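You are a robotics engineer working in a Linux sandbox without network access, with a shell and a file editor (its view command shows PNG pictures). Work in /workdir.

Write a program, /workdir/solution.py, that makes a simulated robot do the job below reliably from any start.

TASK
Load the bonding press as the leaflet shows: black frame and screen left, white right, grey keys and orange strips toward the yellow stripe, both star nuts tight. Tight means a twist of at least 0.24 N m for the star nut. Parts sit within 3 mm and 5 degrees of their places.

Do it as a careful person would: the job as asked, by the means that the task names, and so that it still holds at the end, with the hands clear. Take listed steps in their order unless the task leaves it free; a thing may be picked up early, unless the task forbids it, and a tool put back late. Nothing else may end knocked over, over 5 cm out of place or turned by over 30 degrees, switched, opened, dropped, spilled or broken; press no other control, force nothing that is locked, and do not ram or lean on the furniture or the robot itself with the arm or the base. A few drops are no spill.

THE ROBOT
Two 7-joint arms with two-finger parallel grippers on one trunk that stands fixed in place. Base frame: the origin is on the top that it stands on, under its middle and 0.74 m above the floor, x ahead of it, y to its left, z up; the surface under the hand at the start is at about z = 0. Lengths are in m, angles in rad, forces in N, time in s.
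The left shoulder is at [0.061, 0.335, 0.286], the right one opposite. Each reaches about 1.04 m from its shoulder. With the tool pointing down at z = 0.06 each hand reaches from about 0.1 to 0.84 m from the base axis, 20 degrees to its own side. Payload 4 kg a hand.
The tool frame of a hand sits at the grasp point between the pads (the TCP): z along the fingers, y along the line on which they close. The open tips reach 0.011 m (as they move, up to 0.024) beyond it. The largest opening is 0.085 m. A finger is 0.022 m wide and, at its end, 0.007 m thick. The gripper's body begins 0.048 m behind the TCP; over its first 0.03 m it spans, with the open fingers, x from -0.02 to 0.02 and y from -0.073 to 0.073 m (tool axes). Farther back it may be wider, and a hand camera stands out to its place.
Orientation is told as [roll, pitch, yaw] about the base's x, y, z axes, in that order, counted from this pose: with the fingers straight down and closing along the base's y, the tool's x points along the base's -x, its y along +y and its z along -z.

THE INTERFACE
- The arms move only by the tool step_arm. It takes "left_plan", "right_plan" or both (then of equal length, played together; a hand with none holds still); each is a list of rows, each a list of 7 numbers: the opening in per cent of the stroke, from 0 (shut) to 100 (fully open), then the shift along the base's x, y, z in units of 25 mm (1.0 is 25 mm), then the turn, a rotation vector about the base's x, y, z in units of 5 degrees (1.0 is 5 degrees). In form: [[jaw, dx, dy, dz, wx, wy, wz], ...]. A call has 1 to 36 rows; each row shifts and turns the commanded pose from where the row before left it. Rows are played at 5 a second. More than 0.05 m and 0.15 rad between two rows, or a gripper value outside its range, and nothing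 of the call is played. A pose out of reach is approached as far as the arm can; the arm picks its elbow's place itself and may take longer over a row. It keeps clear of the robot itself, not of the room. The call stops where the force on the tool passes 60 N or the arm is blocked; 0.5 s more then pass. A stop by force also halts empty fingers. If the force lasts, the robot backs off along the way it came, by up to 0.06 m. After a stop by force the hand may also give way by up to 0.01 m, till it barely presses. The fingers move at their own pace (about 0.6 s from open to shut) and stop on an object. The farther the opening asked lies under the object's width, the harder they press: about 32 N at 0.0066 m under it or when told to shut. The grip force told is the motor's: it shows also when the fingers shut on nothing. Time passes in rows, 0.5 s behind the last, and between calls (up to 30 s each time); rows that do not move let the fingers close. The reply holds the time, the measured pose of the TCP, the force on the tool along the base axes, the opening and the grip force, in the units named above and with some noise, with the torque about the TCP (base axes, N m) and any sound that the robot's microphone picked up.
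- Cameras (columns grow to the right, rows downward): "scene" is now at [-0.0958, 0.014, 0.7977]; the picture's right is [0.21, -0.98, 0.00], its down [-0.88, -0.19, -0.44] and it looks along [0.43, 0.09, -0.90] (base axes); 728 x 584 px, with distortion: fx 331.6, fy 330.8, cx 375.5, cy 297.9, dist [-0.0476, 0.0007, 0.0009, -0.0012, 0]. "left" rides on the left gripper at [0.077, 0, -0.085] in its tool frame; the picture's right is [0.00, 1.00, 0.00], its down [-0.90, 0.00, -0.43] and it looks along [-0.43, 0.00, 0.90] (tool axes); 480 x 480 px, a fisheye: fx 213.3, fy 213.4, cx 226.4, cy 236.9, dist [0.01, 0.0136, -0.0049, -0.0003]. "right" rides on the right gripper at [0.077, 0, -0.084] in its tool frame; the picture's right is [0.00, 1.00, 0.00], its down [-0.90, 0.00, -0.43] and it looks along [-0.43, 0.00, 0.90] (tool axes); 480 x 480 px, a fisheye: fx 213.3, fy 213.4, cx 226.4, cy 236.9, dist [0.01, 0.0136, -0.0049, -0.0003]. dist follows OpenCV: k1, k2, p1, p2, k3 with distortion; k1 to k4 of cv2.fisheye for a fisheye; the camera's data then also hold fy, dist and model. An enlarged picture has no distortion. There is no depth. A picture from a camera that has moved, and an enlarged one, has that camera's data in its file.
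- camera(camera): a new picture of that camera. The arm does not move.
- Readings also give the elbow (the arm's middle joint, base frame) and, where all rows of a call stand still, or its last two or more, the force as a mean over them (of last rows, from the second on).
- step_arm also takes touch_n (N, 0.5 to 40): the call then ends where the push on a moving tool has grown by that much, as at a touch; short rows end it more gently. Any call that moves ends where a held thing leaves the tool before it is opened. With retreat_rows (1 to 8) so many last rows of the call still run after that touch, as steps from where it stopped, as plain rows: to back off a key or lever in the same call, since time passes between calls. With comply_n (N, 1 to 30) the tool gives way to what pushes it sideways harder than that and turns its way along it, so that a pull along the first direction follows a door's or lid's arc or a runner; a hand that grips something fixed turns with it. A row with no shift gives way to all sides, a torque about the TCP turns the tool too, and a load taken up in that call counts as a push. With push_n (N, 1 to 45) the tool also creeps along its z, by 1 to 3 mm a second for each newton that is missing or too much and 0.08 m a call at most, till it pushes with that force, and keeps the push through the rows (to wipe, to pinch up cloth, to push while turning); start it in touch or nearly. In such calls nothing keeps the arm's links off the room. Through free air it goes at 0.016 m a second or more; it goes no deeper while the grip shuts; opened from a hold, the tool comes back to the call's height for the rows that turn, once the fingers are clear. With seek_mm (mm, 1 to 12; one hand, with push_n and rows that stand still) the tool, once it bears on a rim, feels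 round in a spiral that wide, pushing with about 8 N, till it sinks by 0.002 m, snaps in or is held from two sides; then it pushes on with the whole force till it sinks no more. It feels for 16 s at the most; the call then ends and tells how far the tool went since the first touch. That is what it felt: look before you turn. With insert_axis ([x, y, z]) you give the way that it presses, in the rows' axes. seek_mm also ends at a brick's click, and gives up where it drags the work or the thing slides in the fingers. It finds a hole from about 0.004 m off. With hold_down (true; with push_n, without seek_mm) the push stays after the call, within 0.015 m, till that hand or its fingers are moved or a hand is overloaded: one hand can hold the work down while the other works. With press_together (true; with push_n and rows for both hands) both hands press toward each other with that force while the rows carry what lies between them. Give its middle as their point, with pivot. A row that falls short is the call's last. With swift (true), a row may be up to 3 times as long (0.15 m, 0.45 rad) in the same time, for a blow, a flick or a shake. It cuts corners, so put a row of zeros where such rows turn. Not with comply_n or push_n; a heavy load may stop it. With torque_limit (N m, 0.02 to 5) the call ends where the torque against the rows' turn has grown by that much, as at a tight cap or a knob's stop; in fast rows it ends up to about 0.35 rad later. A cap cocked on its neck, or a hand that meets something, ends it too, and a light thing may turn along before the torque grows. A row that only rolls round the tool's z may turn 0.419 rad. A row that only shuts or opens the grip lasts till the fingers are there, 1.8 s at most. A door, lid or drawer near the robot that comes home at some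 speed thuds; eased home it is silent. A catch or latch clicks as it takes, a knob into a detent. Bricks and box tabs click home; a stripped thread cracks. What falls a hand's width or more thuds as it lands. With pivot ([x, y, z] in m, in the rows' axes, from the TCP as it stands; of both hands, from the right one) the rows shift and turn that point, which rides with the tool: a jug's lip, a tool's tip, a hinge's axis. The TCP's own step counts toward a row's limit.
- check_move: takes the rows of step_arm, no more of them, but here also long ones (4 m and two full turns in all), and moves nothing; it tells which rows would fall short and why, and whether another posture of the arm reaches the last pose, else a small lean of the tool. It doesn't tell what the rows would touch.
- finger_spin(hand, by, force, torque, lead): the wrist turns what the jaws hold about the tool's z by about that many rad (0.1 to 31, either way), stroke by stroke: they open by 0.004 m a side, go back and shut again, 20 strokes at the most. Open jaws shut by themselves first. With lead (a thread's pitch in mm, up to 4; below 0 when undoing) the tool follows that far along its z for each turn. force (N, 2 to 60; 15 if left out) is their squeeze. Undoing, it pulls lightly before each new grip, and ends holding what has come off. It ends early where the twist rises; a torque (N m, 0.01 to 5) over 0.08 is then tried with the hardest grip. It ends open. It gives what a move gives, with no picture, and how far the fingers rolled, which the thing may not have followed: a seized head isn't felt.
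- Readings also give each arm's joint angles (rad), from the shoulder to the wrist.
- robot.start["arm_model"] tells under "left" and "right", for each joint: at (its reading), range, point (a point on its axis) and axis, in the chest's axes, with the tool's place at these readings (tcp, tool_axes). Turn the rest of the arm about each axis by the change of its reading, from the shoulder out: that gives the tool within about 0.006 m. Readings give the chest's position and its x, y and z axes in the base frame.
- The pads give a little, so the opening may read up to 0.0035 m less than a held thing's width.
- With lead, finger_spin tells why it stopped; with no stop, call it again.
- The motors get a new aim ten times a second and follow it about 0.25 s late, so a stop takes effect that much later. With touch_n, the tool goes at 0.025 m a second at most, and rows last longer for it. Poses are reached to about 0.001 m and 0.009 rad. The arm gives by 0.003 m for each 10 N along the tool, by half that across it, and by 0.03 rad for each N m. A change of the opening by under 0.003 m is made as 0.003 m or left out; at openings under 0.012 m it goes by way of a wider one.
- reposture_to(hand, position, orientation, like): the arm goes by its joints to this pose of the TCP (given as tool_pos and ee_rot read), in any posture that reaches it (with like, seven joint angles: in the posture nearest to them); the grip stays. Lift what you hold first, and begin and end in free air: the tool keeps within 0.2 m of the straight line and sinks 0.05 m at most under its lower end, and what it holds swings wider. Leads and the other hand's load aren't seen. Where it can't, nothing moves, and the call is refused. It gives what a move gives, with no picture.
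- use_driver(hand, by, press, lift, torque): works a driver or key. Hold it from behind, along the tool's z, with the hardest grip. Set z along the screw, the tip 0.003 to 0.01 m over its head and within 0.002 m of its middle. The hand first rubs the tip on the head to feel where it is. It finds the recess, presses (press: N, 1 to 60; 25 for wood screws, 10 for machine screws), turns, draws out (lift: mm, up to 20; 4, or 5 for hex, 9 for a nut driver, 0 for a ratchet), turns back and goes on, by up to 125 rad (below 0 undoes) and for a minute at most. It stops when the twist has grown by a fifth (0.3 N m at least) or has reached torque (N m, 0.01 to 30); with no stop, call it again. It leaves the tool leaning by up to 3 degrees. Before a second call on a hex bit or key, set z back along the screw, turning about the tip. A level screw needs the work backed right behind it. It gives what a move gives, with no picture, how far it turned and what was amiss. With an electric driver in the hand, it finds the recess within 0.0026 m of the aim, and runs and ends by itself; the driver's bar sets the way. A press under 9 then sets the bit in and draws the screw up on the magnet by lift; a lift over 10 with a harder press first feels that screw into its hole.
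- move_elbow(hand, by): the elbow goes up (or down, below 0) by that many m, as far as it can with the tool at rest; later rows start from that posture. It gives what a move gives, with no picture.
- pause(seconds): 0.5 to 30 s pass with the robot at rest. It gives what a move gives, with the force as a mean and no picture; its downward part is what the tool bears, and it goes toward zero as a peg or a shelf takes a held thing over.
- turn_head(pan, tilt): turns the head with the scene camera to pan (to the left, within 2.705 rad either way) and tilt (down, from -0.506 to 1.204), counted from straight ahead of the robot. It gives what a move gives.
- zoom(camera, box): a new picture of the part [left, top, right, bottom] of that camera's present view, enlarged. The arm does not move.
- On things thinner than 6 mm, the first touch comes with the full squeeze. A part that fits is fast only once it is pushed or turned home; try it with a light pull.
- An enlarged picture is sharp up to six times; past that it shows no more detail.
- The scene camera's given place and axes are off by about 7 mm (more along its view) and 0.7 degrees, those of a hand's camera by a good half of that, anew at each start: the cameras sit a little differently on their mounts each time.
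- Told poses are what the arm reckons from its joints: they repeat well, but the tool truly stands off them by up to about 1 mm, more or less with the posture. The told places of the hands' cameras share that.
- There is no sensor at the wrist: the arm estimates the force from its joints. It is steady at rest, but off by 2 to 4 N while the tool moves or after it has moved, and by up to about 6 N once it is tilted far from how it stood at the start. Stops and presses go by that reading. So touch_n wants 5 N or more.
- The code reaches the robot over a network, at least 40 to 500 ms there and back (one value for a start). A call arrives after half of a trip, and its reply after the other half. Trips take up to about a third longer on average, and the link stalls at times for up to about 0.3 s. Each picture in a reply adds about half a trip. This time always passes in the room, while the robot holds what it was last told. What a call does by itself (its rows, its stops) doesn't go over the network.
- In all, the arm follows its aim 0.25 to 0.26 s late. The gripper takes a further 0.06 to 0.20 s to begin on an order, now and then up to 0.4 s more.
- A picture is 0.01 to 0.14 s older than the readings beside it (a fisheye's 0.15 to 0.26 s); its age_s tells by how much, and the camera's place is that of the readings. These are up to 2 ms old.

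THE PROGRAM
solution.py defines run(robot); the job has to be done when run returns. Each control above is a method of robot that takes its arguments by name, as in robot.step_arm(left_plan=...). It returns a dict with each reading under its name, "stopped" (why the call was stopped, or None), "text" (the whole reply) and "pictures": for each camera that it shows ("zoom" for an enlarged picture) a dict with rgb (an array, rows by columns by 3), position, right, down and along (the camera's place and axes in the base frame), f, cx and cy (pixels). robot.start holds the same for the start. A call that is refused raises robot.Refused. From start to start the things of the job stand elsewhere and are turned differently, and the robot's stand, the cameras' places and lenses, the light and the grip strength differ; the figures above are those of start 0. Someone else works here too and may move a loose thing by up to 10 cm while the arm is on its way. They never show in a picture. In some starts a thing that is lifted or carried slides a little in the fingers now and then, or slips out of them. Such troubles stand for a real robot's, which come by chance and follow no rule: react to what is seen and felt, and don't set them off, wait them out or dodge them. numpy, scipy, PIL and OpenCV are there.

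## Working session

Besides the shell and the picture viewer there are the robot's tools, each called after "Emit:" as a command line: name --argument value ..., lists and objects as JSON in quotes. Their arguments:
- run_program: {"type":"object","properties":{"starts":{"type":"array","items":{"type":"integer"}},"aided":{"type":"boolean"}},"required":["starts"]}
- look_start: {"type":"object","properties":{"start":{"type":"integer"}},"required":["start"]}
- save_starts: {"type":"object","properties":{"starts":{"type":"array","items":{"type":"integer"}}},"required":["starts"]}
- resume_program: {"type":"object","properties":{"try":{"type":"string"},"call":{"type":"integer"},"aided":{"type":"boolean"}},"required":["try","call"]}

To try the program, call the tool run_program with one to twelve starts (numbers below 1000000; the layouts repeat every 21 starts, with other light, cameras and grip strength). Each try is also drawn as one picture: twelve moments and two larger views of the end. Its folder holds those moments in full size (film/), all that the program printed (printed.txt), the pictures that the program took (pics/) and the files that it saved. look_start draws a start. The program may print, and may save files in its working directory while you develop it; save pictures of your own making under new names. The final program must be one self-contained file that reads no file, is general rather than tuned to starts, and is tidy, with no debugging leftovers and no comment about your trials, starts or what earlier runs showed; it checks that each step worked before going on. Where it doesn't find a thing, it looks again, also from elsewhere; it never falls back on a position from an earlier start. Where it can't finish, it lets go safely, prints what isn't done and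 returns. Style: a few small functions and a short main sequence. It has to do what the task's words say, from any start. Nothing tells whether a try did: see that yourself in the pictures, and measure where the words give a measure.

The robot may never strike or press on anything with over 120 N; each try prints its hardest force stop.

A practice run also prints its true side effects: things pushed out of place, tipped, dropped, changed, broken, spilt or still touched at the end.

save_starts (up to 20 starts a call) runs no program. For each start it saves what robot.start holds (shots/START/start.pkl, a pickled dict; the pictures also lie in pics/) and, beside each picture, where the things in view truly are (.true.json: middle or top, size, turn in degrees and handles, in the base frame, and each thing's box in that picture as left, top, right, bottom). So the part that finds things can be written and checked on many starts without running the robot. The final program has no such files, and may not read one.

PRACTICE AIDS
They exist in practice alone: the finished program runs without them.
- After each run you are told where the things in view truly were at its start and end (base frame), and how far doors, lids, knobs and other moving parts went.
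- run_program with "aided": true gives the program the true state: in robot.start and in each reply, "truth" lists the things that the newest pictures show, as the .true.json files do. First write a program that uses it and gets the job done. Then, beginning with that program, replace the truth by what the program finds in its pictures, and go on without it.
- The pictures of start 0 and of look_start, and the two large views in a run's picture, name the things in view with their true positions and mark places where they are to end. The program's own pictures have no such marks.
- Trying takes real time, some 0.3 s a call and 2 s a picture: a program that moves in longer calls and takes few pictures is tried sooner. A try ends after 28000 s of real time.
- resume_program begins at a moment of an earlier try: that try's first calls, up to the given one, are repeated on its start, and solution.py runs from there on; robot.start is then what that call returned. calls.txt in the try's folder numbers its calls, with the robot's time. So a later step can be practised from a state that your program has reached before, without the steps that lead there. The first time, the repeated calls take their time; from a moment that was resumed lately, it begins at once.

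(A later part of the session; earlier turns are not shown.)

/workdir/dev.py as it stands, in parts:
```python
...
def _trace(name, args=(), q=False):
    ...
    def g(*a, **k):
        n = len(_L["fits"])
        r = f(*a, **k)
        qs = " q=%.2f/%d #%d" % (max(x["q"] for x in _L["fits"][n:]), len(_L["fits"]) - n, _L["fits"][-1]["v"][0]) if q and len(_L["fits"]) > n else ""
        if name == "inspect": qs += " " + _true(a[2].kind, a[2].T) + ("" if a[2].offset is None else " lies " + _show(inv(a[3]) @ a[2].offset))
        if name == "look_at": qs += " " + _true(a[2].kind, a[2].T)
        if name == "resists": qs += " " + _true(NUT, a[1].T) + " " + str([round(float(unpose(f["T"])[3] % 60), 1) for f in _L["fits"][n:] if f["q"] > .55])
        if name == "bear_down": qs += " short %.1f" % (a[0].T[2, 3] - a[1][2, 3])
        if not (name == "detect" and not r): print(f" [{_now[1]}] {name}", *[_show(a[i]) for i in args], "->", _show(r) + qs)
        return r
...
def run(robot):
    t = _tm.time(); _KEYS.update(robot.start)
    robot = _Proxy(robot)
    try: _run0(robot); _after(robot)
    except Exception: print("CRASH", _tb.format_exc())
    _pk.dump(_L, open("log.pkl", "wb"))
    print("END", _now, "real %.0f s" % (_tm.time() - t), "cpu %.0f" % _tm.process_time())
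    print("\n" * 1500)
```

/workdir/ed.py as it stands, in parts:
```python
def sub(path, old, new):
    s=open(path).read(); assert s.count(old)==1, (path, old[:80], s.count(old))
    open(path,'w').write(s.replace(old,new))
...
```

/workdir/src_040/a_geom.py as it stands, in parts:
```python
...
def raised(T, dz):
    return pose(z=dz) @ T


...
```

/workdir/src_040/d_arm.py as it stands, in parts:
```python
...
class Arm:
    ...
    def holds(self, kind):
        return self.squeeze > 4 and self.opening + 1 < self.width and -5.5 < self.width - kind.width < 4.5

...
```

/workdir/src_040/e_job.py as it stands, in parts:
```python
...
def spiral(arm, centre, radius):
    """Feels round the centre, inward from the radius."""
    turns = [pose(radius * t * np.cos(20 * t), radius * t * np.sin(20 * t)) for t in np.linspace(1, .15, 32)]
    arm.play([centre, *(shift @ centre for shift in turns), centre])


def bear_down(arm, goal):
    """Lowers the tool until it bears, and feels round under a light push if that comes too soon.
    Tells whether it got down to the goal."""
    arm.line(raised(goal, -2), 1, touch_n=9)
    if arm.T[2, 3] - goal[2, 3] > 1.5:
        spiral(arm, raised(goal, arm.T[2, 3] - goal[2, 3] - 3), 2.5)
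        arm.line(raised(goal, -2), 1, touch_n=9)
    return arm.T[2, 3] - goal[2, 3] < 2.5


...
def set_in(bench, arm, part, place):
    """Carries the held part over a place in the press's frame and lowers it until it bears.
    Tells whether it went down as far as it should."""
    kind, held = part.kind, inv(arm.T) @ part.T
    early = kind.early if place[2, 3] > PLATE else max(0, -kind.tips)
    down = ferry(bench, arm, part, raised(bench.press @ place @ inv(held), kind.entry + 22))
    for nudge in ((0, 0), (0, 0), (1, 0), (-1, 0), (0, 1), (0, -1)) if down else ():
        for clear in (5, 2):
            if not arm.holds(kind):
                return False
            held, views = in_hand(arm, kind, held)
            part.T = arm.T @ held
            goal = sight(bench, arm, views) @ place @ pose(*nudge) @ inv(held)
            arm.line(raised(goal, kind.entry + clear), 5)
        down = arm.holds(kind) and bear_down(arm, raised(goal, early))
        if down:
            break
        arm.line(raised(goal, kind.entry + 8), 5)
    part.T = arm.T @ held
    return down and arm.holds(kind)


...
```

View /workdir/runs/040_start45/film.png

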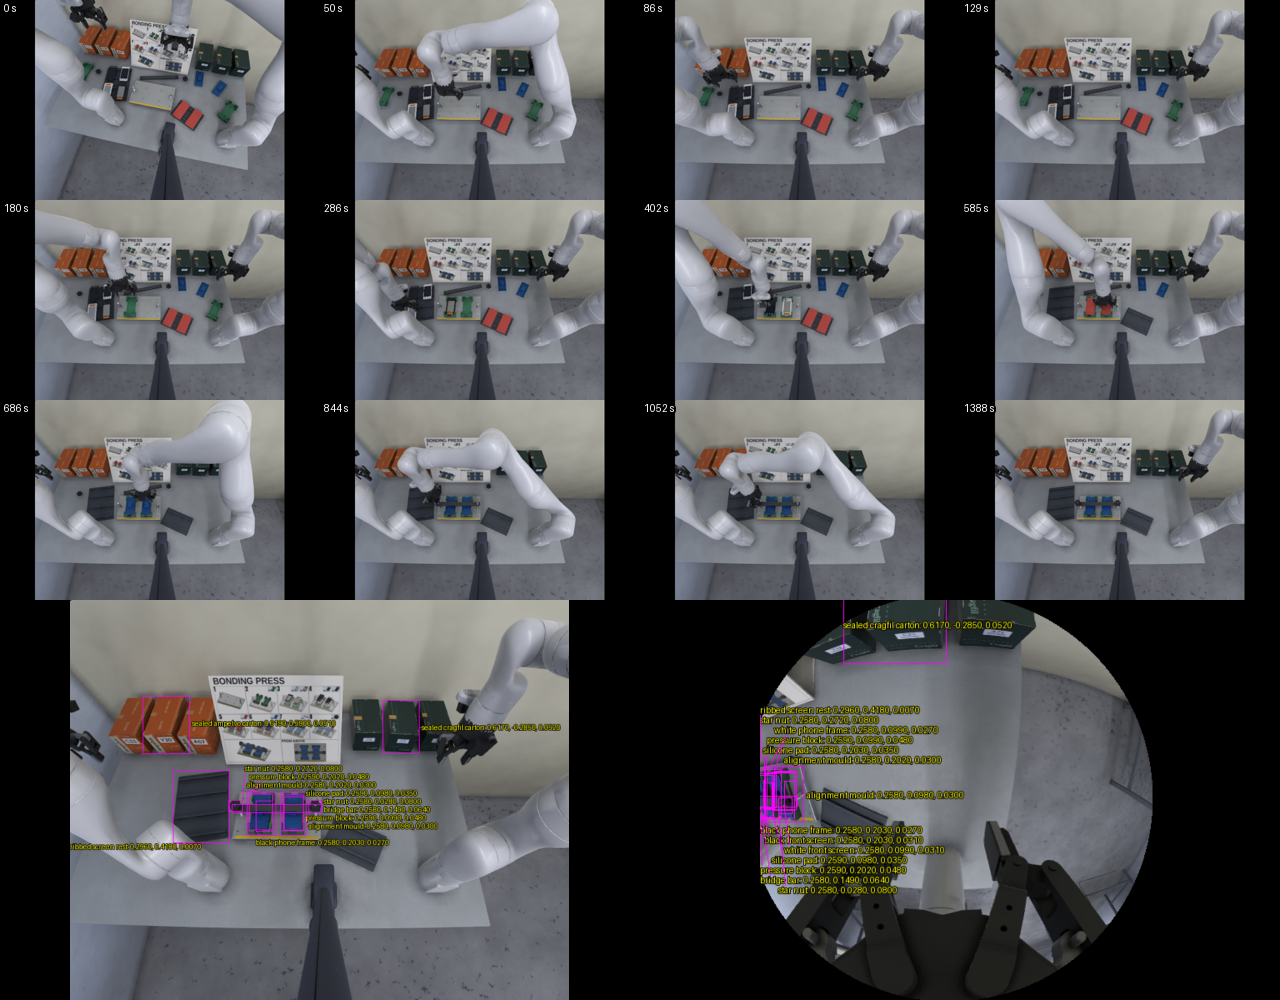

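```bash
cd /workdir && grep -v '^$' runs/040_start42/printed.txt | awk '/== pad -1/,/== block 1/' | grep -v "sight" | cut -c1-190 | sed -n 6,22p; echo; grep -v '^$' runs/040_start49/printed.txt | awk '/== black screen 1/,/== white screen/' | grep -v "sight" | cut -c1-190 | sed -n 6,26p; echo;  grep -v '^$' runs/040_start52/printed.txt | awk '/== bar/,/== nut/' | grep -v "sight" | cut -c1-190 | sed -n 6,36p; ls view | grep -i leaf
```

```text
      jaws 53: width 56.8 squeeze 18.7 z 36.0 F [0.7, 0.2, -1.2] tq before -0.07
 [343] grasp -> True
 [350] in_hand -> [[   5.55    0.61   22.12  179.75  -24.42 -179.96], [view, view]] q=0.87/1 #90
 [355] in_hand -> [[   5.16    0.59   22.34  179.74  -24.46 -179.77], [view, view]] q=0.91/1 #92
   STOP [625.7, 357] step_arm stopped in row 1 (right hand): the held thing left the tool; the commanded pose is now the measured one
      touch [636.8, 359] 9 stopped in row 13  of 13 z 0.0598 [-0.4, 0.6, 0.8] bear_down
 [359] bear_down -> False short 4.1
 [360] set_in -> False
      jaws 65: width 65.1 squeeze 0.1 z 74.2 F [-0.8, 1.1, -0.8] tq before -0.28
 [368] detect right pad -> [<pad [258.35  97.77  31.34   0.06   0.04   0.  ]>] q=0.91/42 #95
 [368] search pad -> <pad [258.35  97.77  31.34   0.06   0.04   0.  ]>
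 [368] route <pad [258.35  97.77  31.34   0.06   0.04   0.  ]> -> <right cost 8 grip [18.    0.   19.13  0.   -0.    0.  ] to [  0. -52.  33.   0.]>
 [373] look_at <pad [257.69  97.9   33.04   0.21  -0.05   0.  ]> -> view q=0.93/1 #96 truth ?
 [376] look_at <pad [257.45  98.    32.83   0.19  -0.07  -0.  ]> -> view q=0.91/1 #97 truth ?
 [376] approach -> there
 [378] look_at <pad [257.4   98.03  32.84   0.21  -0.09   0.  ]> -> view q=0.90/1 #98 truth ?
 [380] inspect -> seated truth ? lies [ 0.75 -0.72 -0.08  0.07 -0.07 -0.03]

      jaws 51: width 54.8 squeeze 19.3 z 33.8 F [0.3, -0.4, 1.8] tq before -0.04
 [225] grasp -> True
   STOP [362.8, 227] step_arm stopped in row 16 (left hand): the held thing left the tool; the commanded pose is now the measured one
 [227] set_in -> False
      jaws 63: width 63.1 squeeze 0.1 z 59.0 F [1.4, -0.5, 1.3] tq before 0.13
 [237] detect left black screen -> [<black screen [320.28  86.65  17.11  90.83   3.07  -0.18]>] q=0.88/43 #63
 [237] search black screen -> <black screen [320.28  86.65  17.11  90.83   3.07  -0.18]>
 [237] route <black screen [320.28  86.65  17.11  90.83   3.07  -0.18]> -> <left cost 7 grip [ 0.    0.   19.06  0.   -0.    0.  ] to [-0.13 51.52 29.    0.06]>
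 [241] look_at <black screen [320.31  86.37  18.04  90.93   3.19   0.06]> -> view q=0.78/2 #64 truth ?
 [244] look_at <black screen [320.13  86.78  18.1   90.94   3.3    0.37]> -> view q=0.77/2 #65 truth ?
 [244] approach -> there
      jaws 51: width 55.2 squeeze 19.5 z 37.7 F [0.4, 0.0, 2.4] tq before 0.15
 [247] grasp -> True
 [254] in_hand -> [[  0.33   0.2   19.32 179.91   0.36 179.87], [view, view]] q=0.84/1 #66
 [259] in_hand -> [[  0.22   0.16  19.31 179.97   0.28 179.92], [view, view]] q=0.88/1 #68
 [261] bear_down -> True short -0.6
 [261] set_in -> True
      jaws 63: width 63.1 squeeze 0.2 z 49.4 F [1.3, -0.7, 0.8] tq before 0.06
 [266] look_at <black screen [257.98 -99.    29.53   0.22   0.06   0.01]> -> view q=0.85/2 #70 truth ?
 [268] inspect -> seated truth ? lies [-0.17 -0.14  0.13  0.43  0.07 -0.02]
      jaws 0: width 0.0 squeeze 29.9 z 109.4 F [0.6, -0.4, -0.5] tq before 0.03

      jaws 16: width 24.1 squeeze 42.6 z 27.3 F [-1.5, 0.2, -0.2] tq before 0.03
 [461] grasp -> True
 [468] in_hand -> [[  -1.6     0.41   27.57   -0.24    0.65 -179.79], [view, view]] q=0.64/60 #123
 [473] in_hand -> [[  -1.3     0.13   27.96   -0.05    0.48 -179.82], [view, view]] q=0.69/60 #125
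 [475] bear_down -> True short -1.0
 [475] set_in -> True
      jaws 32: width 32.5 squeeze 0.1 z 85.5 F [-0.5, -1.6, 0.4] tq before 0.17
 [480] look_at <bar [258.2   51.12  57.64  89.6    0.01   0.  ]> -> view q=0.80/2 #127 truth ?
 [482] inspect -> seated truth ? lies [ 1.27  0.1  -0.98 -0.37  0.01 -0.01]
== nut 1 at call [785.7, 482]
```

```bash
cd /workdir && f=$(grep -l "STOP \[.*, 233\]" runs/040*/printed.txt); echo $f; grep -v '^$' $f | awk '/== black screen 1/,/== white screen/' | grep -v "sight" | cut -c1-190 | sed -n 6,26p; echo;  f=$(grep -l "short 10.2" runs/040*/printed.txt); echo $f; grep -v '^$' $f | awk '/== bar/,/== nut/' | grep -v "sight" | cut -c1-190 | sed -n 6,36p; ls runs/040_start45/film view | head -80 | tr '\n' ' '
```

```text
runs/040_start48/printed.txt
      jaws 51: width 54.7 squeeze 17.1 z 36.0 F [-0.1, -0.1, 4.1] tq before 0.01
 [215] grasp -> True
 [225] in_hand -> [[  -0.4    -0.28   20.8  -179.8     4.67  179.71], [view, view]] q=0.91/1 #63
 [230] in_hand -> [[  -0.19   -0.32   20.6  -179.79    4.61  179.58], [view, view]] q=0.95/1 #65
      touch [335.3, 232] 9 stopped in row 17  of 17 z 0.0545 [-0.6, -1.8, 4.7] bear_down
   STOP [336.9, 233] step_arm stopped in row 5 (left hand): the held thing left the tool; the commanded pose is now the measured one
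 [234] bear_down -> True short -1.1
 [234] set_in -> True
      jaws 63: width 63.3 squeeze 0.0 z 51.4 F [0.6, 0.1, -0.4] tq before 0.04
 [239] look_at <black screen [256.99 201.74  29.58   0.11   0.04   0.01]> -> view q=0.89/1 #67 truth ?
 [241] inspect -> seated truth ? lies [ 0.22 -0.41  0.48  0.1   0.04  0.02]
      jaws 0: width 0.0 squeeze 20.1 z 108.7 F [-0.1, 0.8, -1.2] tq before -0.07
 [249] look_at <black screen [257.74 201.24  29.59   0.05   0.02   0.  ]> -> view q=0.87/1 #69 truth ?
 [251] inspect -> seated truth ? lies [ 0.52 -0.31  0.57  0.11  0.01 -0.01]
== white screen -1 at call [363.2, 251]

runs/040_start50/printed.txt
      jaws 16: width 24.0 squeeze 29.0 z 28.6 F [1.5, 2.6, 1.4] tq before 0.07
 [451] grasp -> True
 [458] in_hand -> [[  -1.6    -0.52   27.95 -179.91   -1.29 -179.89], [view, view]] q=0.82/1 #118
 [463] in_hand -> [[  -1.47   -0.53   28.89 -179.87   -1.83 -179.85], [view, view]] q=0.80/2 #120
      touch [788.9, 465] 9 stopped in row 26  of 34 z 0.0979 [-0.8, 1.7, -2.1] bear_down
      touch [798.5, 467] 9 stopped in row 6 ( of 13 z 0.0975 [-0.1, 1.1, -2.1] bear_down
 [467] bear_down -> False short 10.2
 [472] in_hand -> [[  -0.85   -0.68   29.22 -179.65   -3.84 -179.73], [view, view]] q=0.87/1 #122
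 [477] in_hand -> [[  -0.88   -0.72   29.93 -179.6    -4.39 -179.61], [view, view]] q=0.80/1 #124
 [479] bear_down -> True short -0.8
 [479] set_in -> True
      jaws 32: width 31.6 squeeze 0.0 z 87.4 F [0.4, -0.1, 1.6] tq before -0.04
 [484] look_at <bar [ 258.74 -152.1    57.77   89.5     0.      0.  ]> -> view q=0.70/108 #126 truth ?
 [486] inspect -> astray truth ? lies [-1.97 -0.56 -0.38  0.   -0.   -0.01]
 [486] route <bar [ 258.74 -152.1    57.77   89.5     0.      0.  ]> -> <left cost 0 grip [ 0.    0.   27.03  0.   -0.    0.  ] to [ 0. -0. 58. 90.]>
 [489] look_at <bar [ 258.88 -151.55   57.8    89.4    -0.      0.  ]> -> view q=0.66/108 #128 truth ?
 [492] look_at <bar [ 258.85 -151.1    58.35   89.45    0.     -0.  ]> -> view q=0.63/108 #129 truth ?
 [492] approach -> there
 [494] look_at <bar [ 258.86 -151.28   58.68   89.43   -0.      0.  ]> -> view q=0.63/108 #130 truth ?
 [496] inspect -> seated truth ? lies [-1.58 -0.48  0.28 -0.02 -0.01 -0.02]
== nut 1 at call [844.6, 496]
runs/040_start45/film: 00_0s.png 01_50s.png 02_86s.png 03_129s.png 04_180s.png 05_286s.png 06_402s.png 07_585s.png 08_686s.png 09_844s.png 10_1052s.png 11_1388s.png  view: a.png b.png b1.png b2.png b3.png bar.png bar0.png bars.pkl c1.png l.txt pad.png s1316.png scenes0.png scenes1.png truth.txt 
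```

```bash
cd /workdir && ls runs/002*/pics | grep png | head -30 | tr '\n' ' '; cat runs/002*/solution.py | head -30
```

```text
000_left.png 000_right.png 000_scene.png 002_scene.png 003_zoom.png 004_zoom.png import numpy as np
def run(robot):
    print(robot.start.get('truth'))
    r=robot.turn_head(pan=0.0,tilt=0.85)
    print(r['text'])
    print(r.keys())
    r=robot.camera(camera='scene')
    print(r['text'])
    r=robot.zoom(camera='scene',box=[250,130,490,370])
    print(r['text'], {k:(v if k!='rgb' else v.shape) for k,v in r['pictures']['zoom'].items()})
    r=robot.zoom(camera='left',box=[100,100,220,220])
    print(r['text'], {k:(v if k!='rgb' else v.shape) for k,v in r['pictures']['zoom'].items()})
```

```bash
cd /workdir && for f in $(ls runs/00[2-6]*/pics/*zoom.png | head -12); do echo $f; done; python3 - <<'E'
import cv2,glob
fs=sorted(glob.glob('/workdir/runs/00[2-4]*/pics/*zoom.png'))[:12]
import numpy as np
ims=[cv2.resize(cv2.imread(f),(300,240)) for f in fs]
while len(ims)%4: ims.append(ims[0]*0)
cv2.imwrite('/workdir/view/z.png',np.vstack([np.hstack(ims[i:i+4]) for i in range(0,len(ims),4)]))
E
```

```text
runs/002_start5/pics/003_zoom.png
runs/002_start5/pics/004_zoom.png
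runs/003_start5/pics/005_zoom.png
runs/003_start5/pics/006_zoom.png
runs/003_start5/pics/007_zoom.png
runs/003_start5/pics/008_zoom.png
runs/003_start5/pics/009_zoom.png
runs/003_start5/pics/010_zoom.png
runs/003_start5/pics/011_zoom.png
runs/003_start5/pics/012_zoom.png
runs/003_start5/pics/013_zoom.png
runs/003_start5/pics/014_zoom.png
```

View /workdir/view/z.png

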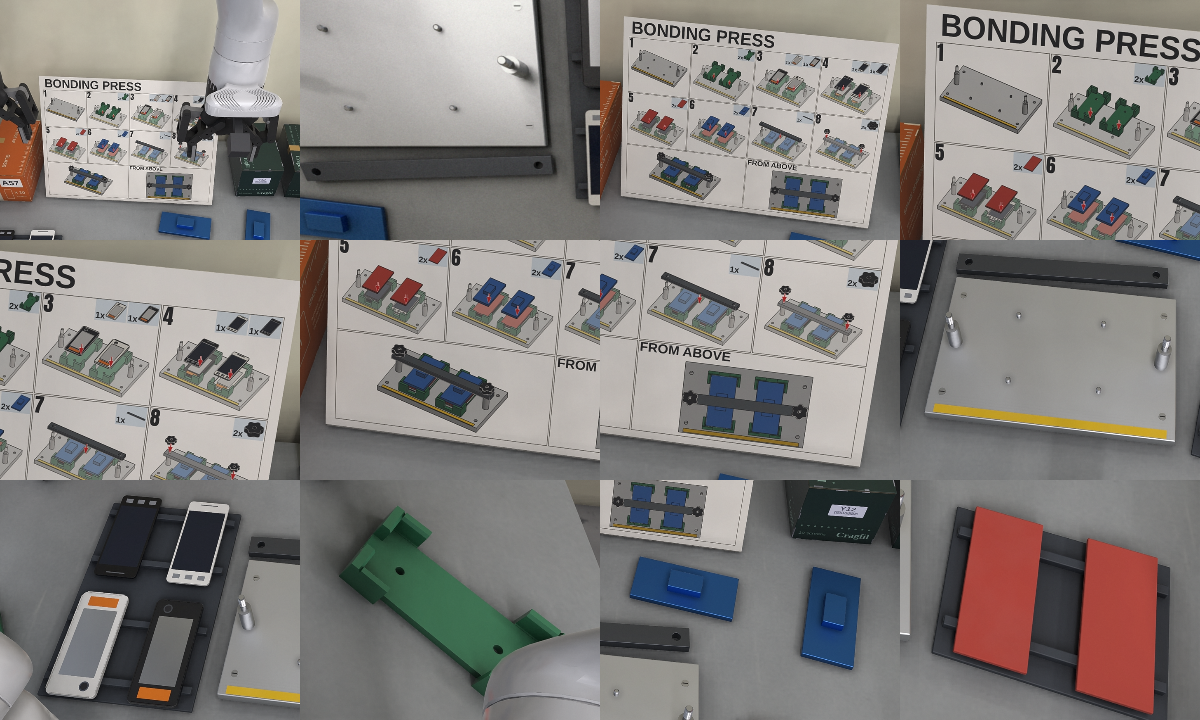

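```bash
cd /workdir && python3 - <<'X'
from ed import *
sub(E,"def bear_down(arm, goal):","def bear_down(arm, kind, goal):")
sub(E,'''    """Lowers the tool until it bears, and feels round under a light push if that comes too soon.''','''    """Lowers the held part until it bears, and feels round under a light push if that comes too soon.''')
sub(E,"    if arm.T[2, 3] - goal[2, 3] > 1.5:\n        spiral(","    if arm.T[2, 3] - goal[2, 3] > 1.5 and arm.holds(kind):\n        spiral(")
sub(E,"bear_down(arm, raised(goal, early))","bear_down(arm, kind, raised(goal, early))")
sub('dev.py',"a[0].T[2, 3] - a[1][2, 3]","a[0].T[2, 3] - a[2][2, 3]")
sub('dev.py','print("\\n" * 1500)','print("." * 1100)')
X
./build.sh dev.py; grep -n "bear_down" src/e_job.py; du -sh runs; df -h /workdir | tail -1
```

```text
532:def bear_down(arm, kind, goal):
582:        down = arm.holds(kind) and bear_down(arm, kind, raised(goal, early))
8.4G	runs
/dev/vda        252G  9.9G   72G  13% /
```

Emit:
run_program --starts '[54,55,56,57,58,59,60,61,63,64,65,66]' --aided false

```text
start 54: the program ran to its end; ended at 1303 s after 642 calls; force stops 0; side effects: none; picture: runs/041_start54/film.png
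truly, at the start (base frame, m): alignment mould middle [0.138, 0.588, 0.014], turned -168.0 degrees; black phone frame middle [0.238, 0.356, 0.017], turned -91.0 degrees; black front screen middle [0.385, 0.447, 0.016], turned 89.0 degrees; silicone pad middle [0.209, -0.067, 0.017], turned -91.0 degrees; pressure block middle [0.37, -0.059, 0.01], turned -92.0 degrees; alignment mould middle [0.235, -0.387, 0.014], turned -176.0 degrees; white phone frame middle [0.239, 0.449, 0.017], turned 89.0 degrees; white front screen middle [0.384, 0.353, 0.016], turned -91.0 degrees; silicone pad middle [0.208, -0.161, 0.017], turned -91.0 degrees; pressure block middle [0.375, -0.178, 0.01], turned -162.0 degrees; bridge bar middle [0.408, 0.126, 0.006], turned -85.0 degrees; star nut middle [0.478, 0.564, 0.01], turned -82.0 degrees; star nut middle [0.452, -0.306, 0.01], turned -126.0 degrees; sealed ampelvo carton middle [0.611, 0.46, 0.051], turned -92.0 degrees; sealed ampelvo carton middle [0.619, 0.59, 0.051], turned -88.0 degrees; ribbed screen rest middle [0.308, 0.401, 0.007], turned -91.0 degrees
truly, at the end (base frame, m): alignment mould middle [0.258, 0.202, 0.03], turned 90.0 degrees; black phone frame middle [0.259, 0.202, 0.027], turned -90.0 degrees; black front screen middle [0.259, 0.202, 0.031], turned -90.0 degrees; silicone pad middle [0.258, 0.203, 0.035], turned -90.0 degrees; pressure block middle [0.259, 0.202, 0.048], turned -90.0 degrees; alignment mould middle [0.258, 0.098, 0.03], turned -90.0 degrees; white phone frame middle [0.259, 0.098, 0.027], turned -90.0 degrees; white front screen middle [0.259, 0.098, 0.031], turned -90.0 degrees; silicone pad middle [0.258, 0.098, 0.035], turned -90.0 degrees; pressure block middle [0.259, 0.098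, 0.048], turned -90.0 degrees; bridge bar middle [0.259, 0.151, 0.064], turned -90.0 degrees; star nut middle [0.258, 0.272, 0.08], turned -123.0 degrees; star nut middle [0.258, 0.028, 0.08], turned -127.0 degrees; ribbed screen rest middle [0.309, 0.401, 0.007], turned -91.0 degrees; ribbed mat rest middle [0.209, -0.114, 0.007], turned -91.0 degrees; sealed cragfil carton middle [0.617, -0.285, 0.052], turned -93.0 degrees
4/60 #156
 [615] sight -> [258.   150.93  -0.11  -0.1    0.     0.01] q=0.86/1 #156
 [620] in_hand -> [[  0.32  -0.24  29.03   0.02   0.17 179.38], [view, view]] q=0.72/60 #158
 [620] sight -> [257.91 151.05   0.55  -0.24   0.01  -0.01] q=0.83/1 #158
 [622] bear_down -> True short -0.2
 [622] set_in -> True
   SPIN [1156.5, 623] 16.057 6 [0.2573, 0.0277, 0.1048] [1.562, 0.588, 0.724, 1.941, -0.534, 0.817, -2.991] [0.37, 0.28, 0.07] None
   SPIN [1216.0, 624] 12.566 5 [0.2582, 0.0286, 0.1028] [1.562, 0.59, 0.716, 1.944, -0.525, 0.799, -3.016] [0.0, 0.35, 0.11] None
   SPIN [1279.7, 625] 9.652 6 [0.2579, 0.0281, 0.1024] [1.059, 0.517, -0.009, 1.923, 0.016, 0.705, -0.955] [0.33, -0.09, 0.08] the twist at the wrist rose to the torque asked for
      jaws 0: width 35.2 squeeze 33.9 z 102.5 F [-0.1, -2.3, 3.6] tq before 0.12
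      jaws 48: width 48.0 squeeze 0.0 z 102.3 F [1.2, 0.0, 2.4] tq before 0.51
 [633] resists -> True q=0.75/10 #161 truth ? [24.0, 24.0, 24.0, 23.4, 23.4, 23.3]
      jaws 42: width 42.0 squeeze 0.1 z 102.3 F [1.1, -0.2, 2.5] tq before 0.03
 [638] look_at <nut [257.63  28.25  70.47  83.25   0.01  -0.  ]> -> view q=0.86/2 #162 truth ?
 [640] sight -> [257.67 150.64   0.02  -0.09   0.01  -0.01] q=0.83/1 #162
 [640] inspect -> seated truth ? lies [ 0.14  0.    0.42 23.34 -0.02  0.  ]
The press is loaded and both nuts are tight.
END [1302.8, 642] real 667 s cpu 62
............................................................................................................................................................................................................................................................................................................................................................................................................................................................................................................................................................................................................................................................................................................................................................................................................................................................................................................................................................................................................................................................................................................................................

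start 55: the program ran to its end; ended at 1302 s after 645 calls; force stops 0; side effects: none; picture: runs/041_start55/film.png
truly, at the start (base frame, m): alignment mould middle [0.202, 0.555, 0.014], turned 23.0 degrees; black phone frame middle [0.207, 0.3, 0.017], turned -93.0 degrees; black front screen middle [0.357, 0.386, 0.016], turned 87.0 degrees; silicone pad middle [0.12, -0.099, 0.017], turned -75.0 degrees; pressure block middle [0.372, -0.113, 0.01], turned -96.0 degrees; alignment mould middle [0.27, -0.375, 0.014], turned -111.0 degrees; white phone frame middle [0.211, 0.393, 0.017], turned 87.0 degrees; white front screen middle [0.352, 0.292, 0.016], turned -93.0 degrees; silicone pad middle [0.145, -0.189, 0.017], turned -75.0 degrees; pressure block middle [0.337, -0.194, 0.01], turned -89.0 degrees; bridge bar middle [0.338, 0.077, 0.006], turned -90.0 degrees; star nut middle [0.386, 0.491, 0.01], turned -11.0 degrees; star nut middle [0.385, -0.271, 0.01], turned 167.0 degrees; press leaflet middle [0.558, 0.113, 0.133], turned -88.0 degrees; ribbed screen rest middle [0.279, 0.343, 0.007], turned -93.0 degrees; sealed ampelvo carton middle [0.561, 0.41, 0.051], turned -92.0 degrees
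truly, at the end (base frame, m): alignment mould middle [0.208, 0.152, 0.03], turned -90.0 degrees; black phone frame middle [0.208, 0.152, 0.027], turned -90.0 degrees; black front screen middle [0.208, 0.152, 0.031], turned -90.0 degrees; silicone pad middle [0.208, 0.153, 0.035], turned -90.0 degrees; pressure block middle [0.207, 0.152, 0.048], turned -90.0 degrees; alignment mould middle [0.208, 0.048, 0.03], turned -90.0 degrees; white phone frame middle [0.209, 0.048, 0.027], turned -90.0 degrees; white front screen middle [0.208, 0.048, 0.031], turned -90.0 degrees; silicone pad middle [0.208, 0.049, 0.035], turned -90.0 degrees; pressure block middle [0.208, 0.049, 0.048], turned -90.0 degrees; bridge bar middle [0.208, 0.101, 0.064], turned -90.0 degrees; star nut middle [0.208, 0.222, 0.08], turned -68.0 degrees; star nut middle [0.208, -0.022, 0.08], turned 171.0 degrees; sealed cragfil carton middle [0.567, -0.335, 0.052], turned -93.0 degrees; sealed ampelvo carton middle [0.569, 0.54, 0.051], turned -88.0 degrees; sealed ampelvo carton middle [0.565, 0.665, 0.051], turned -90.0 degrees
01.48   0.44   0.33  -0.    -0.  ] q=0.86/1 #155
 [619] bear_down -> True short -0.3
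 [619] set_in -> True
   SPIN [1148.7, 620] 17.279 6 [0.2082, -0.021, 0.1039] [1.518, 0.44, 0.539, 2.143, -0.38, 0.663, -2.283] [-0.54, 0.13, -0.05] None
   SPIN [1209.4, 621] 13.439 5 [0.2081, -0.0219, 0.1021] [1.625, 0.466, 0.695, 2.161, -0.504, 0.677, -3.014] [-0.34, 0.03, 0.03] None
   SPIN [1269.1, 622] 7.121 6 [0.2083, -0.0217, 0.1004] [1.1, 0.414, -0.009, 2.14, -0.017, 0.595, -0.744] [-0.47, 0.02, -0.03] the twist at the wrist rose to the torque asked for
      jaws 0: width 34.7 squeeze 41.8 z 100.8 F [1.4, 1.4, -1.4] tq before -0.03
      jaws 48: width 47.6 squeeze 0.1 z 100.7 F [0.2, 1.8, 0.1] tq before 0.64
      jaws 0: width 34.7 squeeze 41.8 z 100.8 F [0.1, 1.9, 0.2] tq before -0.01
      jaws 48: width 47.6 squeeze 0.1 z 100.5 F [-1.2, 2.2, -2.2] tq before 0.43
 [635] resists -> True q=0.76/15 #159 truth ? [34.8, 34.8, 34.8, 34.8, 34.8, 21.7, 21.6, 21.7, 20.8, 20.7, 20.8, 20.7]
      jaws 42: width 41.6 squeeze 0.0 z 100.5 F [-1.2, 2.2, -2.2] tq before -0.1
 [640] look_at <nut [208.27 -22.08  69.98  80.88  -0.01  -0.01]> -> view q=0.90/1 #160 truth ?
 [642] sight -> [207.76 100.88   0.34   0.31   0.01   0.01] q=0.80/1 #160
 [642] inspect -> seated truth ? lies [-0.17 -0.55 -0.34 20.57 -0.02 -0.  ]
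The press is loaded and both nuts are tight.
END [1301.6, 645] real 658 s cpu 51
............................................................................................................................................................................................................................................................................................................................................................................................................................................................................................................................................................................................................................................................................................................................................................................................................................................................................................................................................................................................................................................................................................................................................

start 56: the program ran to its end; ended at 1506 s after 681 calls; force stops 0; side effects: none; picture: runs/041_start56/film.png
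truly, at the start (base frame, m): alignment mould middle [0.301, 0.563, 0.014], turned 120.0 degrees; black phone frame middle [0.217, 0.266, 0.017], turned -95.0 degrees; black front screen middle [0.37, 0.348, 0.016], turned 85.0 degrees; silicone pad middle [0.243, -0.15, 0.017], turned -100.0 degrees; pressure block middle [0.388, -0.163, 0.01], turned -90.0 degrees; alignment mould middle [0.277, -0.411, 0.014], turned 145.0 degrees; white phone frame middle [0.224, 0.359, 0.017], turned 85.0 degrees; white front screen middle [0.362, 0.254, 0.016], turned -95.0 degrees; silicone pad middle [0.227, -0.243, 0.017], turned -100.0 degrees; pressure block middle [0.448, -0.266, 0.01], turned -87.0 degrees; bridge bar middle [0.417, 0.049, 0.006], turned -86.0 degrees; star nut middle [0.462, 0.448, 0.01], turned -114.0 degrees; star nut middle [0.414, -0.397, 0.01], turned 8.0 degrees; sealed ampelvo carton middle [0.611, 0.36, 0.051], turned -91.0 degrees; press leaflet middle [0.574, 0.043, 0.133], turned -92.0 degrees; ribbed mat rest middle [0.235, -0.196, 0.007], turned -100.0 degrees
truly, at the end (base frame, m): alignment mould middle [0.258, 0.102, 0.03], turned 90.0 degrees; black phone frame middle [0.259, 0.102, 0.027], turned -90.0 degrees; black front screen middle [0.259, 0.102, 0.031], turned -89.0 degrees; silicone pad middle [0.259, 0.102, 0.035], turned -90.0 degrees; pressure block middle [0.259, 0.102, 0.048], turned -90.0 degrees; alignment mould middle [0.258, -0.002, 0.03], turned 90.0 degrees; white phone frame middle [0.258, -0.002, 0.027], turned -90.0 degrees; white front screen middle [0.259, -0.002, 0.031], turned -90.0 degrees; silicone pad middle [0.259, -0.001, 0.035], turned -90.0 degrees; pressure block middle [0.259, -0.001, 0.048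], turned -90.0 degrees; bridge bar middle [0.258, 0.05, 0.064], turned -90.0 degrees; star nut middle [0.258, 0.172, 0.08], turned 174.0 degrees; star nut middle [0.258, -0.072, 0.08], turned 52.0 degrees; ribbed screen rest middle [0.29, 0.307, 0.007], turned -95.0 degrees; ribbed mat rest middle [0.235, -0.196, 0.007], turned -100.0 degrees; sealed ampelvo carton middle [0.619, 0.49, 0.051], turned -88.0 degrees
79  -0.05   0.14  -0.    -0.  ] q=0.89/1 #162
 [655] bear_down -> True short 0.7
 [655] set_in -> True
   SPIN [1341.3, 656] 15.708 6 [0.2586, -0.0721, 0.1059] [1.784, 0.688, 1.304, 2.213, -0.871, 0.941, -3.068] [-0.07, 0.13, -0.09] None
   SPIN [1402.0, 657] 12.566 5 [0.2583, -0.072, 0.104] [1.782, 0.691, 1.302, 2.22, -0.883, 0.935, -3.056] [0.04, -0.01, -0.02] None
   SPIN [1467.0, 658] 9.913 6 [0.2589, -0.0719, 0.1027] [0.981, 0.379, 0.105, 2.192, -0.093, 0.576, -0.51] [0.08, 0.07, -0.12] the twist at the wrist rose to the torque asked for
      jaws 0: width 34.4 squeeze 42.0 z 102.9 F [0.8, -0.2, 1.2] tq before 0.04
      jaws 48: width 47.7 squeeze 0.1 z 102.5 F [0.3, 0.2, 1.6] tq before 0.03
      jaws 0: width 34.8 squeeze 41.9 z 102.6 F [0.6, 0.2, 1.5] tq before -0.07
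      jaws 48: width 47.7 squeeze 0.1 z 102.6 F [0.6, -0.9, 0.2] tq before 0.1
 [671] resists -> True q=0.76/15 #166 truth ? [31.6, 31.6, 31.7, 31.7, 22.5, 22.5, 22.4, 22.4, 21.9, 21.9, 21.9, 21.9]
      jaws 42: width 41.6 squeeze 0.1 z 102.6 F [0.4, -0.9, 0.1] tq before -0.06
 [676] look_at <nut [ 257.95  -71.63   70.24 -158.14    0.01    0.01]> -> view q=0.87/1 #167 truth ?
 [678] sight -> [258.29  50.73  -0.07   0.05  -0.    -0.01] q=0.83/1 #167
 [678] inspect -> seated truth ? lies [-0.46  0.03  0.29 21.81 -0.02  0.  ]
The press is loaded and both nuts are tight.
END [1505.7, 681] real 701 s cpu 50
............................................................................................................................................................................................................................................................................................................................................................................................................................................................................................................................................................................................................................................................................................................................................................................................................................................................................................................................................................................................................................................................................................................................................

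start 57: the program ran to its end; ended at 1224 s after 563 calls; force stops 0; side effects: none; picture: runs/041_start57/film.png
truly, at the start (base frame, m): alignment mould middle [0.212, 0.514, 0.014], turned -102.0 degrees; black phone frame middle [0.23, 0.257, 0.017], turned -87.0 degrees; black front screen middle [0.371, 0.358, 0.016], turned 93.0 degrees; silicone pad middle [0.209, -0.162, 0.017], turned -104.0 degrees; pressure block middle [0.374, -0.174, 0.01], turned -89.0 degrees; alignment mould middle [0.251, -0.404, 0.014], turned -94.0 degrees; white phone frame middle [0.225, 0.35, 0.017], turned 93.0 degrees; white front screen middle [0.376, 0.264, 0.016], turned -87.0 degrees; silicone pad middle [0.186, -0.254, 0.017], turned -104.0 degrees; pressure block middle [0.434, -0.295, 0.01], turned -83.0 degrees; bridge bar middle [0.428, 0.037, 0.006], turned -88.0 degrees; star nut middle [0.362, 0.493, 0.01], turned -12.0 degrees; star nut middle [0.411, -0.403, 0.01], turned 71.0 degrees; press leaflet middle [0.574, 0.058, 0.133], turned -92.0 degrees; ribbed screen rest middle [0.297, 0.307, 0.007], turned -87.0 degrees; sealed ampelvo carton middle [0.611, 0.36, 0.051], turned -91.0 degrees
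truly, at the end (base frame, m): alignment mould middle [0.258, 0.102, 0.03], turned -90.0 degrees; black phone frame middle [0.258, 0.102, 0.027], turned -90.0 degrees; black front screen middle [0.258, 0.102, 0.031], turned -90.0 degrees; silicone pad middle [0.258, 0.102, 0.035], turned -90.0 degrees; pressure block middle [0.259, 0.102, 0.048], turned -90.0 degrees; alignment mould middle [0.258, -0.002, 0.03], turned -90.0 degrees; white phone frame middle [0.258, -0.001, 0.027], turned -90.0 degrees; white front screen middle [0.258, -0.001, 0.031], turned -90.0 degrees; silicone pad middle [0.259, -0.001, 0.035], turned -90.0 degrees; pressure block middle [0.258, -0.002, 0.048], turned -90.0 degrees; bridge bar middle [0.258, 0.051, 0.064], turned -90.0 degrees; star nut middle [0.258, 0.172, 0.08], turned -116.0 degrees; star nut middle [0.258, -0.072, 0.08], turned 119.0 degrees; ribbed screen rest middle [0.297, 0.307, 0.007], turned -87.0 degrees; ribbed mat rest middle [0.198, -0.208, 0.007], turned -104.0 degrees; sealed cragfil carton middle [0.617, -0.385, 0.052], turned -92.0 degrees
  50.65   0.38   0.41   0.     0.  ] q=0.81/1 #133
 [540] in_hand -> [[   0.68    0.41   30.1  -179.82   -0.41  179.7 ], [view, view]] q=0.73/2 #135
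 [540] sight -> [257.43  50.54   0.4    0.38   0.     0.01] q=0.75/1 #135
 [542] bear_down -> True short 0.2
 [542] set_in -> True
   SPIN [1069.8, 543] 14.486 6 [0.2582, -0.0721, 0.1059] [1.682, 0.552, 1.086, 2.218, -0.735, 0.789, -3.053] [-0.4, 0.0, 0.18] None
   SPIN [1130.9, 544] 12.741 5 [0.2584, -0.072, 0.1034] [1.784, 0.688, 1.297, 2.222, -0.883, 0.927, -3.061] [-0.31, -0.29, 0.11] None
   SPIN [1197.5, 545] 10.821 6 [0.2582, -0.072, 0.101] [1.211, 0.391, 0.401, 2.213, -0.304, 0.581, -1.401] [-0.37, 0.17, 0.12] the twist at the wrist rose to the torque asked for
      jaws 0: width 35.3 squeeze 24.4 z 101.3 F [-0.9, 1.8, -3.0] tq before 0.14
      jaws 48: width 47.9 squeeze 0.0 z 101.2 F [0.1, 0.8, -2.2] tq before 0.34
 [553] resists -> True q=0.84/10 #138 truth ? [30.1, 30.1, 30.1, 30.1, 29.5, 29.6, 29.5, 29.5, 29.5]
      jaws 42: width 42.0 squeeze 0.2 z 101.1 F [0.0, 0.7, -2.2] tq before 0.17
 [558] look_at <nut [ 257.69  -72.14   70.09 -150.52    0.01    0.  ]> -> view q=0.87/1 #139 truth ?
 [560] sight -> [257.88  50.67   0.47   0.24  -0.01   0.01] q=0.81/1 #139
 [560] inspect -> seated truth ? lies [-0.68 -0.39 -0.36 29.24 -0.   -0.01]
The press is loaded and both nuts are tight.
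END [1224.2, 563] real 614 s cpu 45
............................................................................................................................................................................................................................................................................................................................................................................................................................................................................................................................................................................................................................................................................................................................................................................................................................................................................................................................................................................................................................................................................................................................................

start 58: the program ran to its end; ended at 1231 s after 608 calls; force stops 0; side effects: none; picture: runs/041_start58/film.png
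truly, at the start (base frame, m): alignment mould middle [0.277, 0.599, 0.014], turned 51.0 degrees; black phone frame middle [0.264, 0.358, 0.017], turned -94.0 degrees; black front screen middle [0.416, 0.442, 0.016], turned 86.0 degrees; silicone pad middle [0.182, -0.075, 0.017], turned -74.0 degrees; pressure block middle [0.366, -0.06, 0.01], turned -91.0 degrees; alignment mould middle [0.185, -0.353, 0.014], turned 176.0 degrees; white phone frame middle [0.27, 0.452, 0.017], turned 86.0 degrees; white front screen middle [0.41, 0.349, 0.016], turned -94.0 degrees; silicone pad middle [0.208, -0.166, 0.017], turned -74.0 degrees; pressure block middle [0.372, -0.147, 0.01], turned 104.0 degrees; bridge bar middle [0.396, 0.124, 0.006], turned -74.0 degrees; star nut middle [0.437, 0.587, 0.01], turned -52.0 degrees; star nut middle [0.408, -0.293, 0.01], turned 1.0 degrees; sealed ampelvo carton middle [0.611, 0.46, 0.051], turned -92.0 degrees; press leaflet middle [0.602, 0.163, 0.133], turned -94.0 degrees; sealed ampelvo carton middle [0.619, 0.59, 0.051], turned -88.0 degrees
truly, at the end (base frame, m): alignment mould middle [0.258, 0.202, 0.03], turned -90.0 degrees; black phone frame middle [0.258, 0.202, 0.027], turned -90.0 degrees; black front screen middle [0.258, 0.202, 0.031], turned -90.0 degrees; silicone pad middle [0.259, 0.203, 0.035], turned -90.0 degrees; pressure block middle [0.259, 0.202, 0.048], turned -90.0 degrees; alignment mould middle [0.258, 0.098, 0.03], turned -90.0 degrees; white phone frame middle [0.258, 0.098, 0.027], turned -90.0 degrees; white front screen middle [0.258, 0.098, 0.031], turned -90.0 degrees; silicone pad middle [0.259, 0.099, 0.035], turned -90.0 degrees; pressure block middle [0.259, 0.098, 0.048],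 turned 90.0 degrees; bridge bar middle [0.259, 0.151, 0.064], turned -90.0 degrees; star nut middle [0.258, 0.272, 0.08], turned -122.0 degrees; star nut middle [0.258, 0.028, 0.08], turned -2.0 degrees; ribbed screen rest middle [0.337, 0.4, 0.007], turned -94.0 degrees; ribbed mat rest middle [0.195, -0.121, 0.007], turned -74.0 degrees; sealed cragfil carton middle [0.617, -0.285, 0.052], turned -93.0 degrees
7.6  151.03  -0.07   0.25  -0.    -0.01] q=0.83/1 #145
 [586] in_hand -> [[   0.38   -0.28   30.22  -59.81    0.52 -179.81], [view, view]] q=0.89/1 #147
 [586] sight -> [257.43 151.09  -0.07   0.17  -0.01  -0.01] q=0.86/1 #147
 [588] bear_down -> True short 0.6
 [588] set_in -> True
   SPIN [1083.1, 589] 15.01 6 [0.2582, 0.0286, 0.1068] [1.564, 0.59, 0.726, 1.93, -0.522, 0.831, -2.997] [-0.4, -0.05, -0.04] None
   SPIN [1142.6, 590] 12.566 5 [0.2578, 0.0276, 0.1053] [1.532, 0.579, 0.689, 1.939, -0.518, 0.812, -3.004] [-0.19, 0.18, -0.04] None
   SPIN [1208.6, 591] 10.542 6 [0.2581, 0.0279, 0.1038] [0.988, 0.522, -0.08, 1.911, 0.028, 0.724, -0.792] [0.06, 0.15, -0.09] the twist at the wrist rose to the torque asked for
      jaws 0: width 35.1 squeeze 32.3 z 104.1 F [1.1, -1.1, 2.1] tq before -0.08
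      jaws 48: width 48.1 squeeze 0.0 z 103.8 F [-1.3, -0.2, 1.4] tq before 0.21
 [599] resists -> True q=0.83/10 #150 truth ? [31.0, 31.0, 31.0, 31.1, 31.1, 28.0, 28.0, 28.0, 28.0]
      jaws 42: width 42.0 squeeze 0.0 z 103.8 F [-1.2, -0.2, 1.4] tq before -0.13
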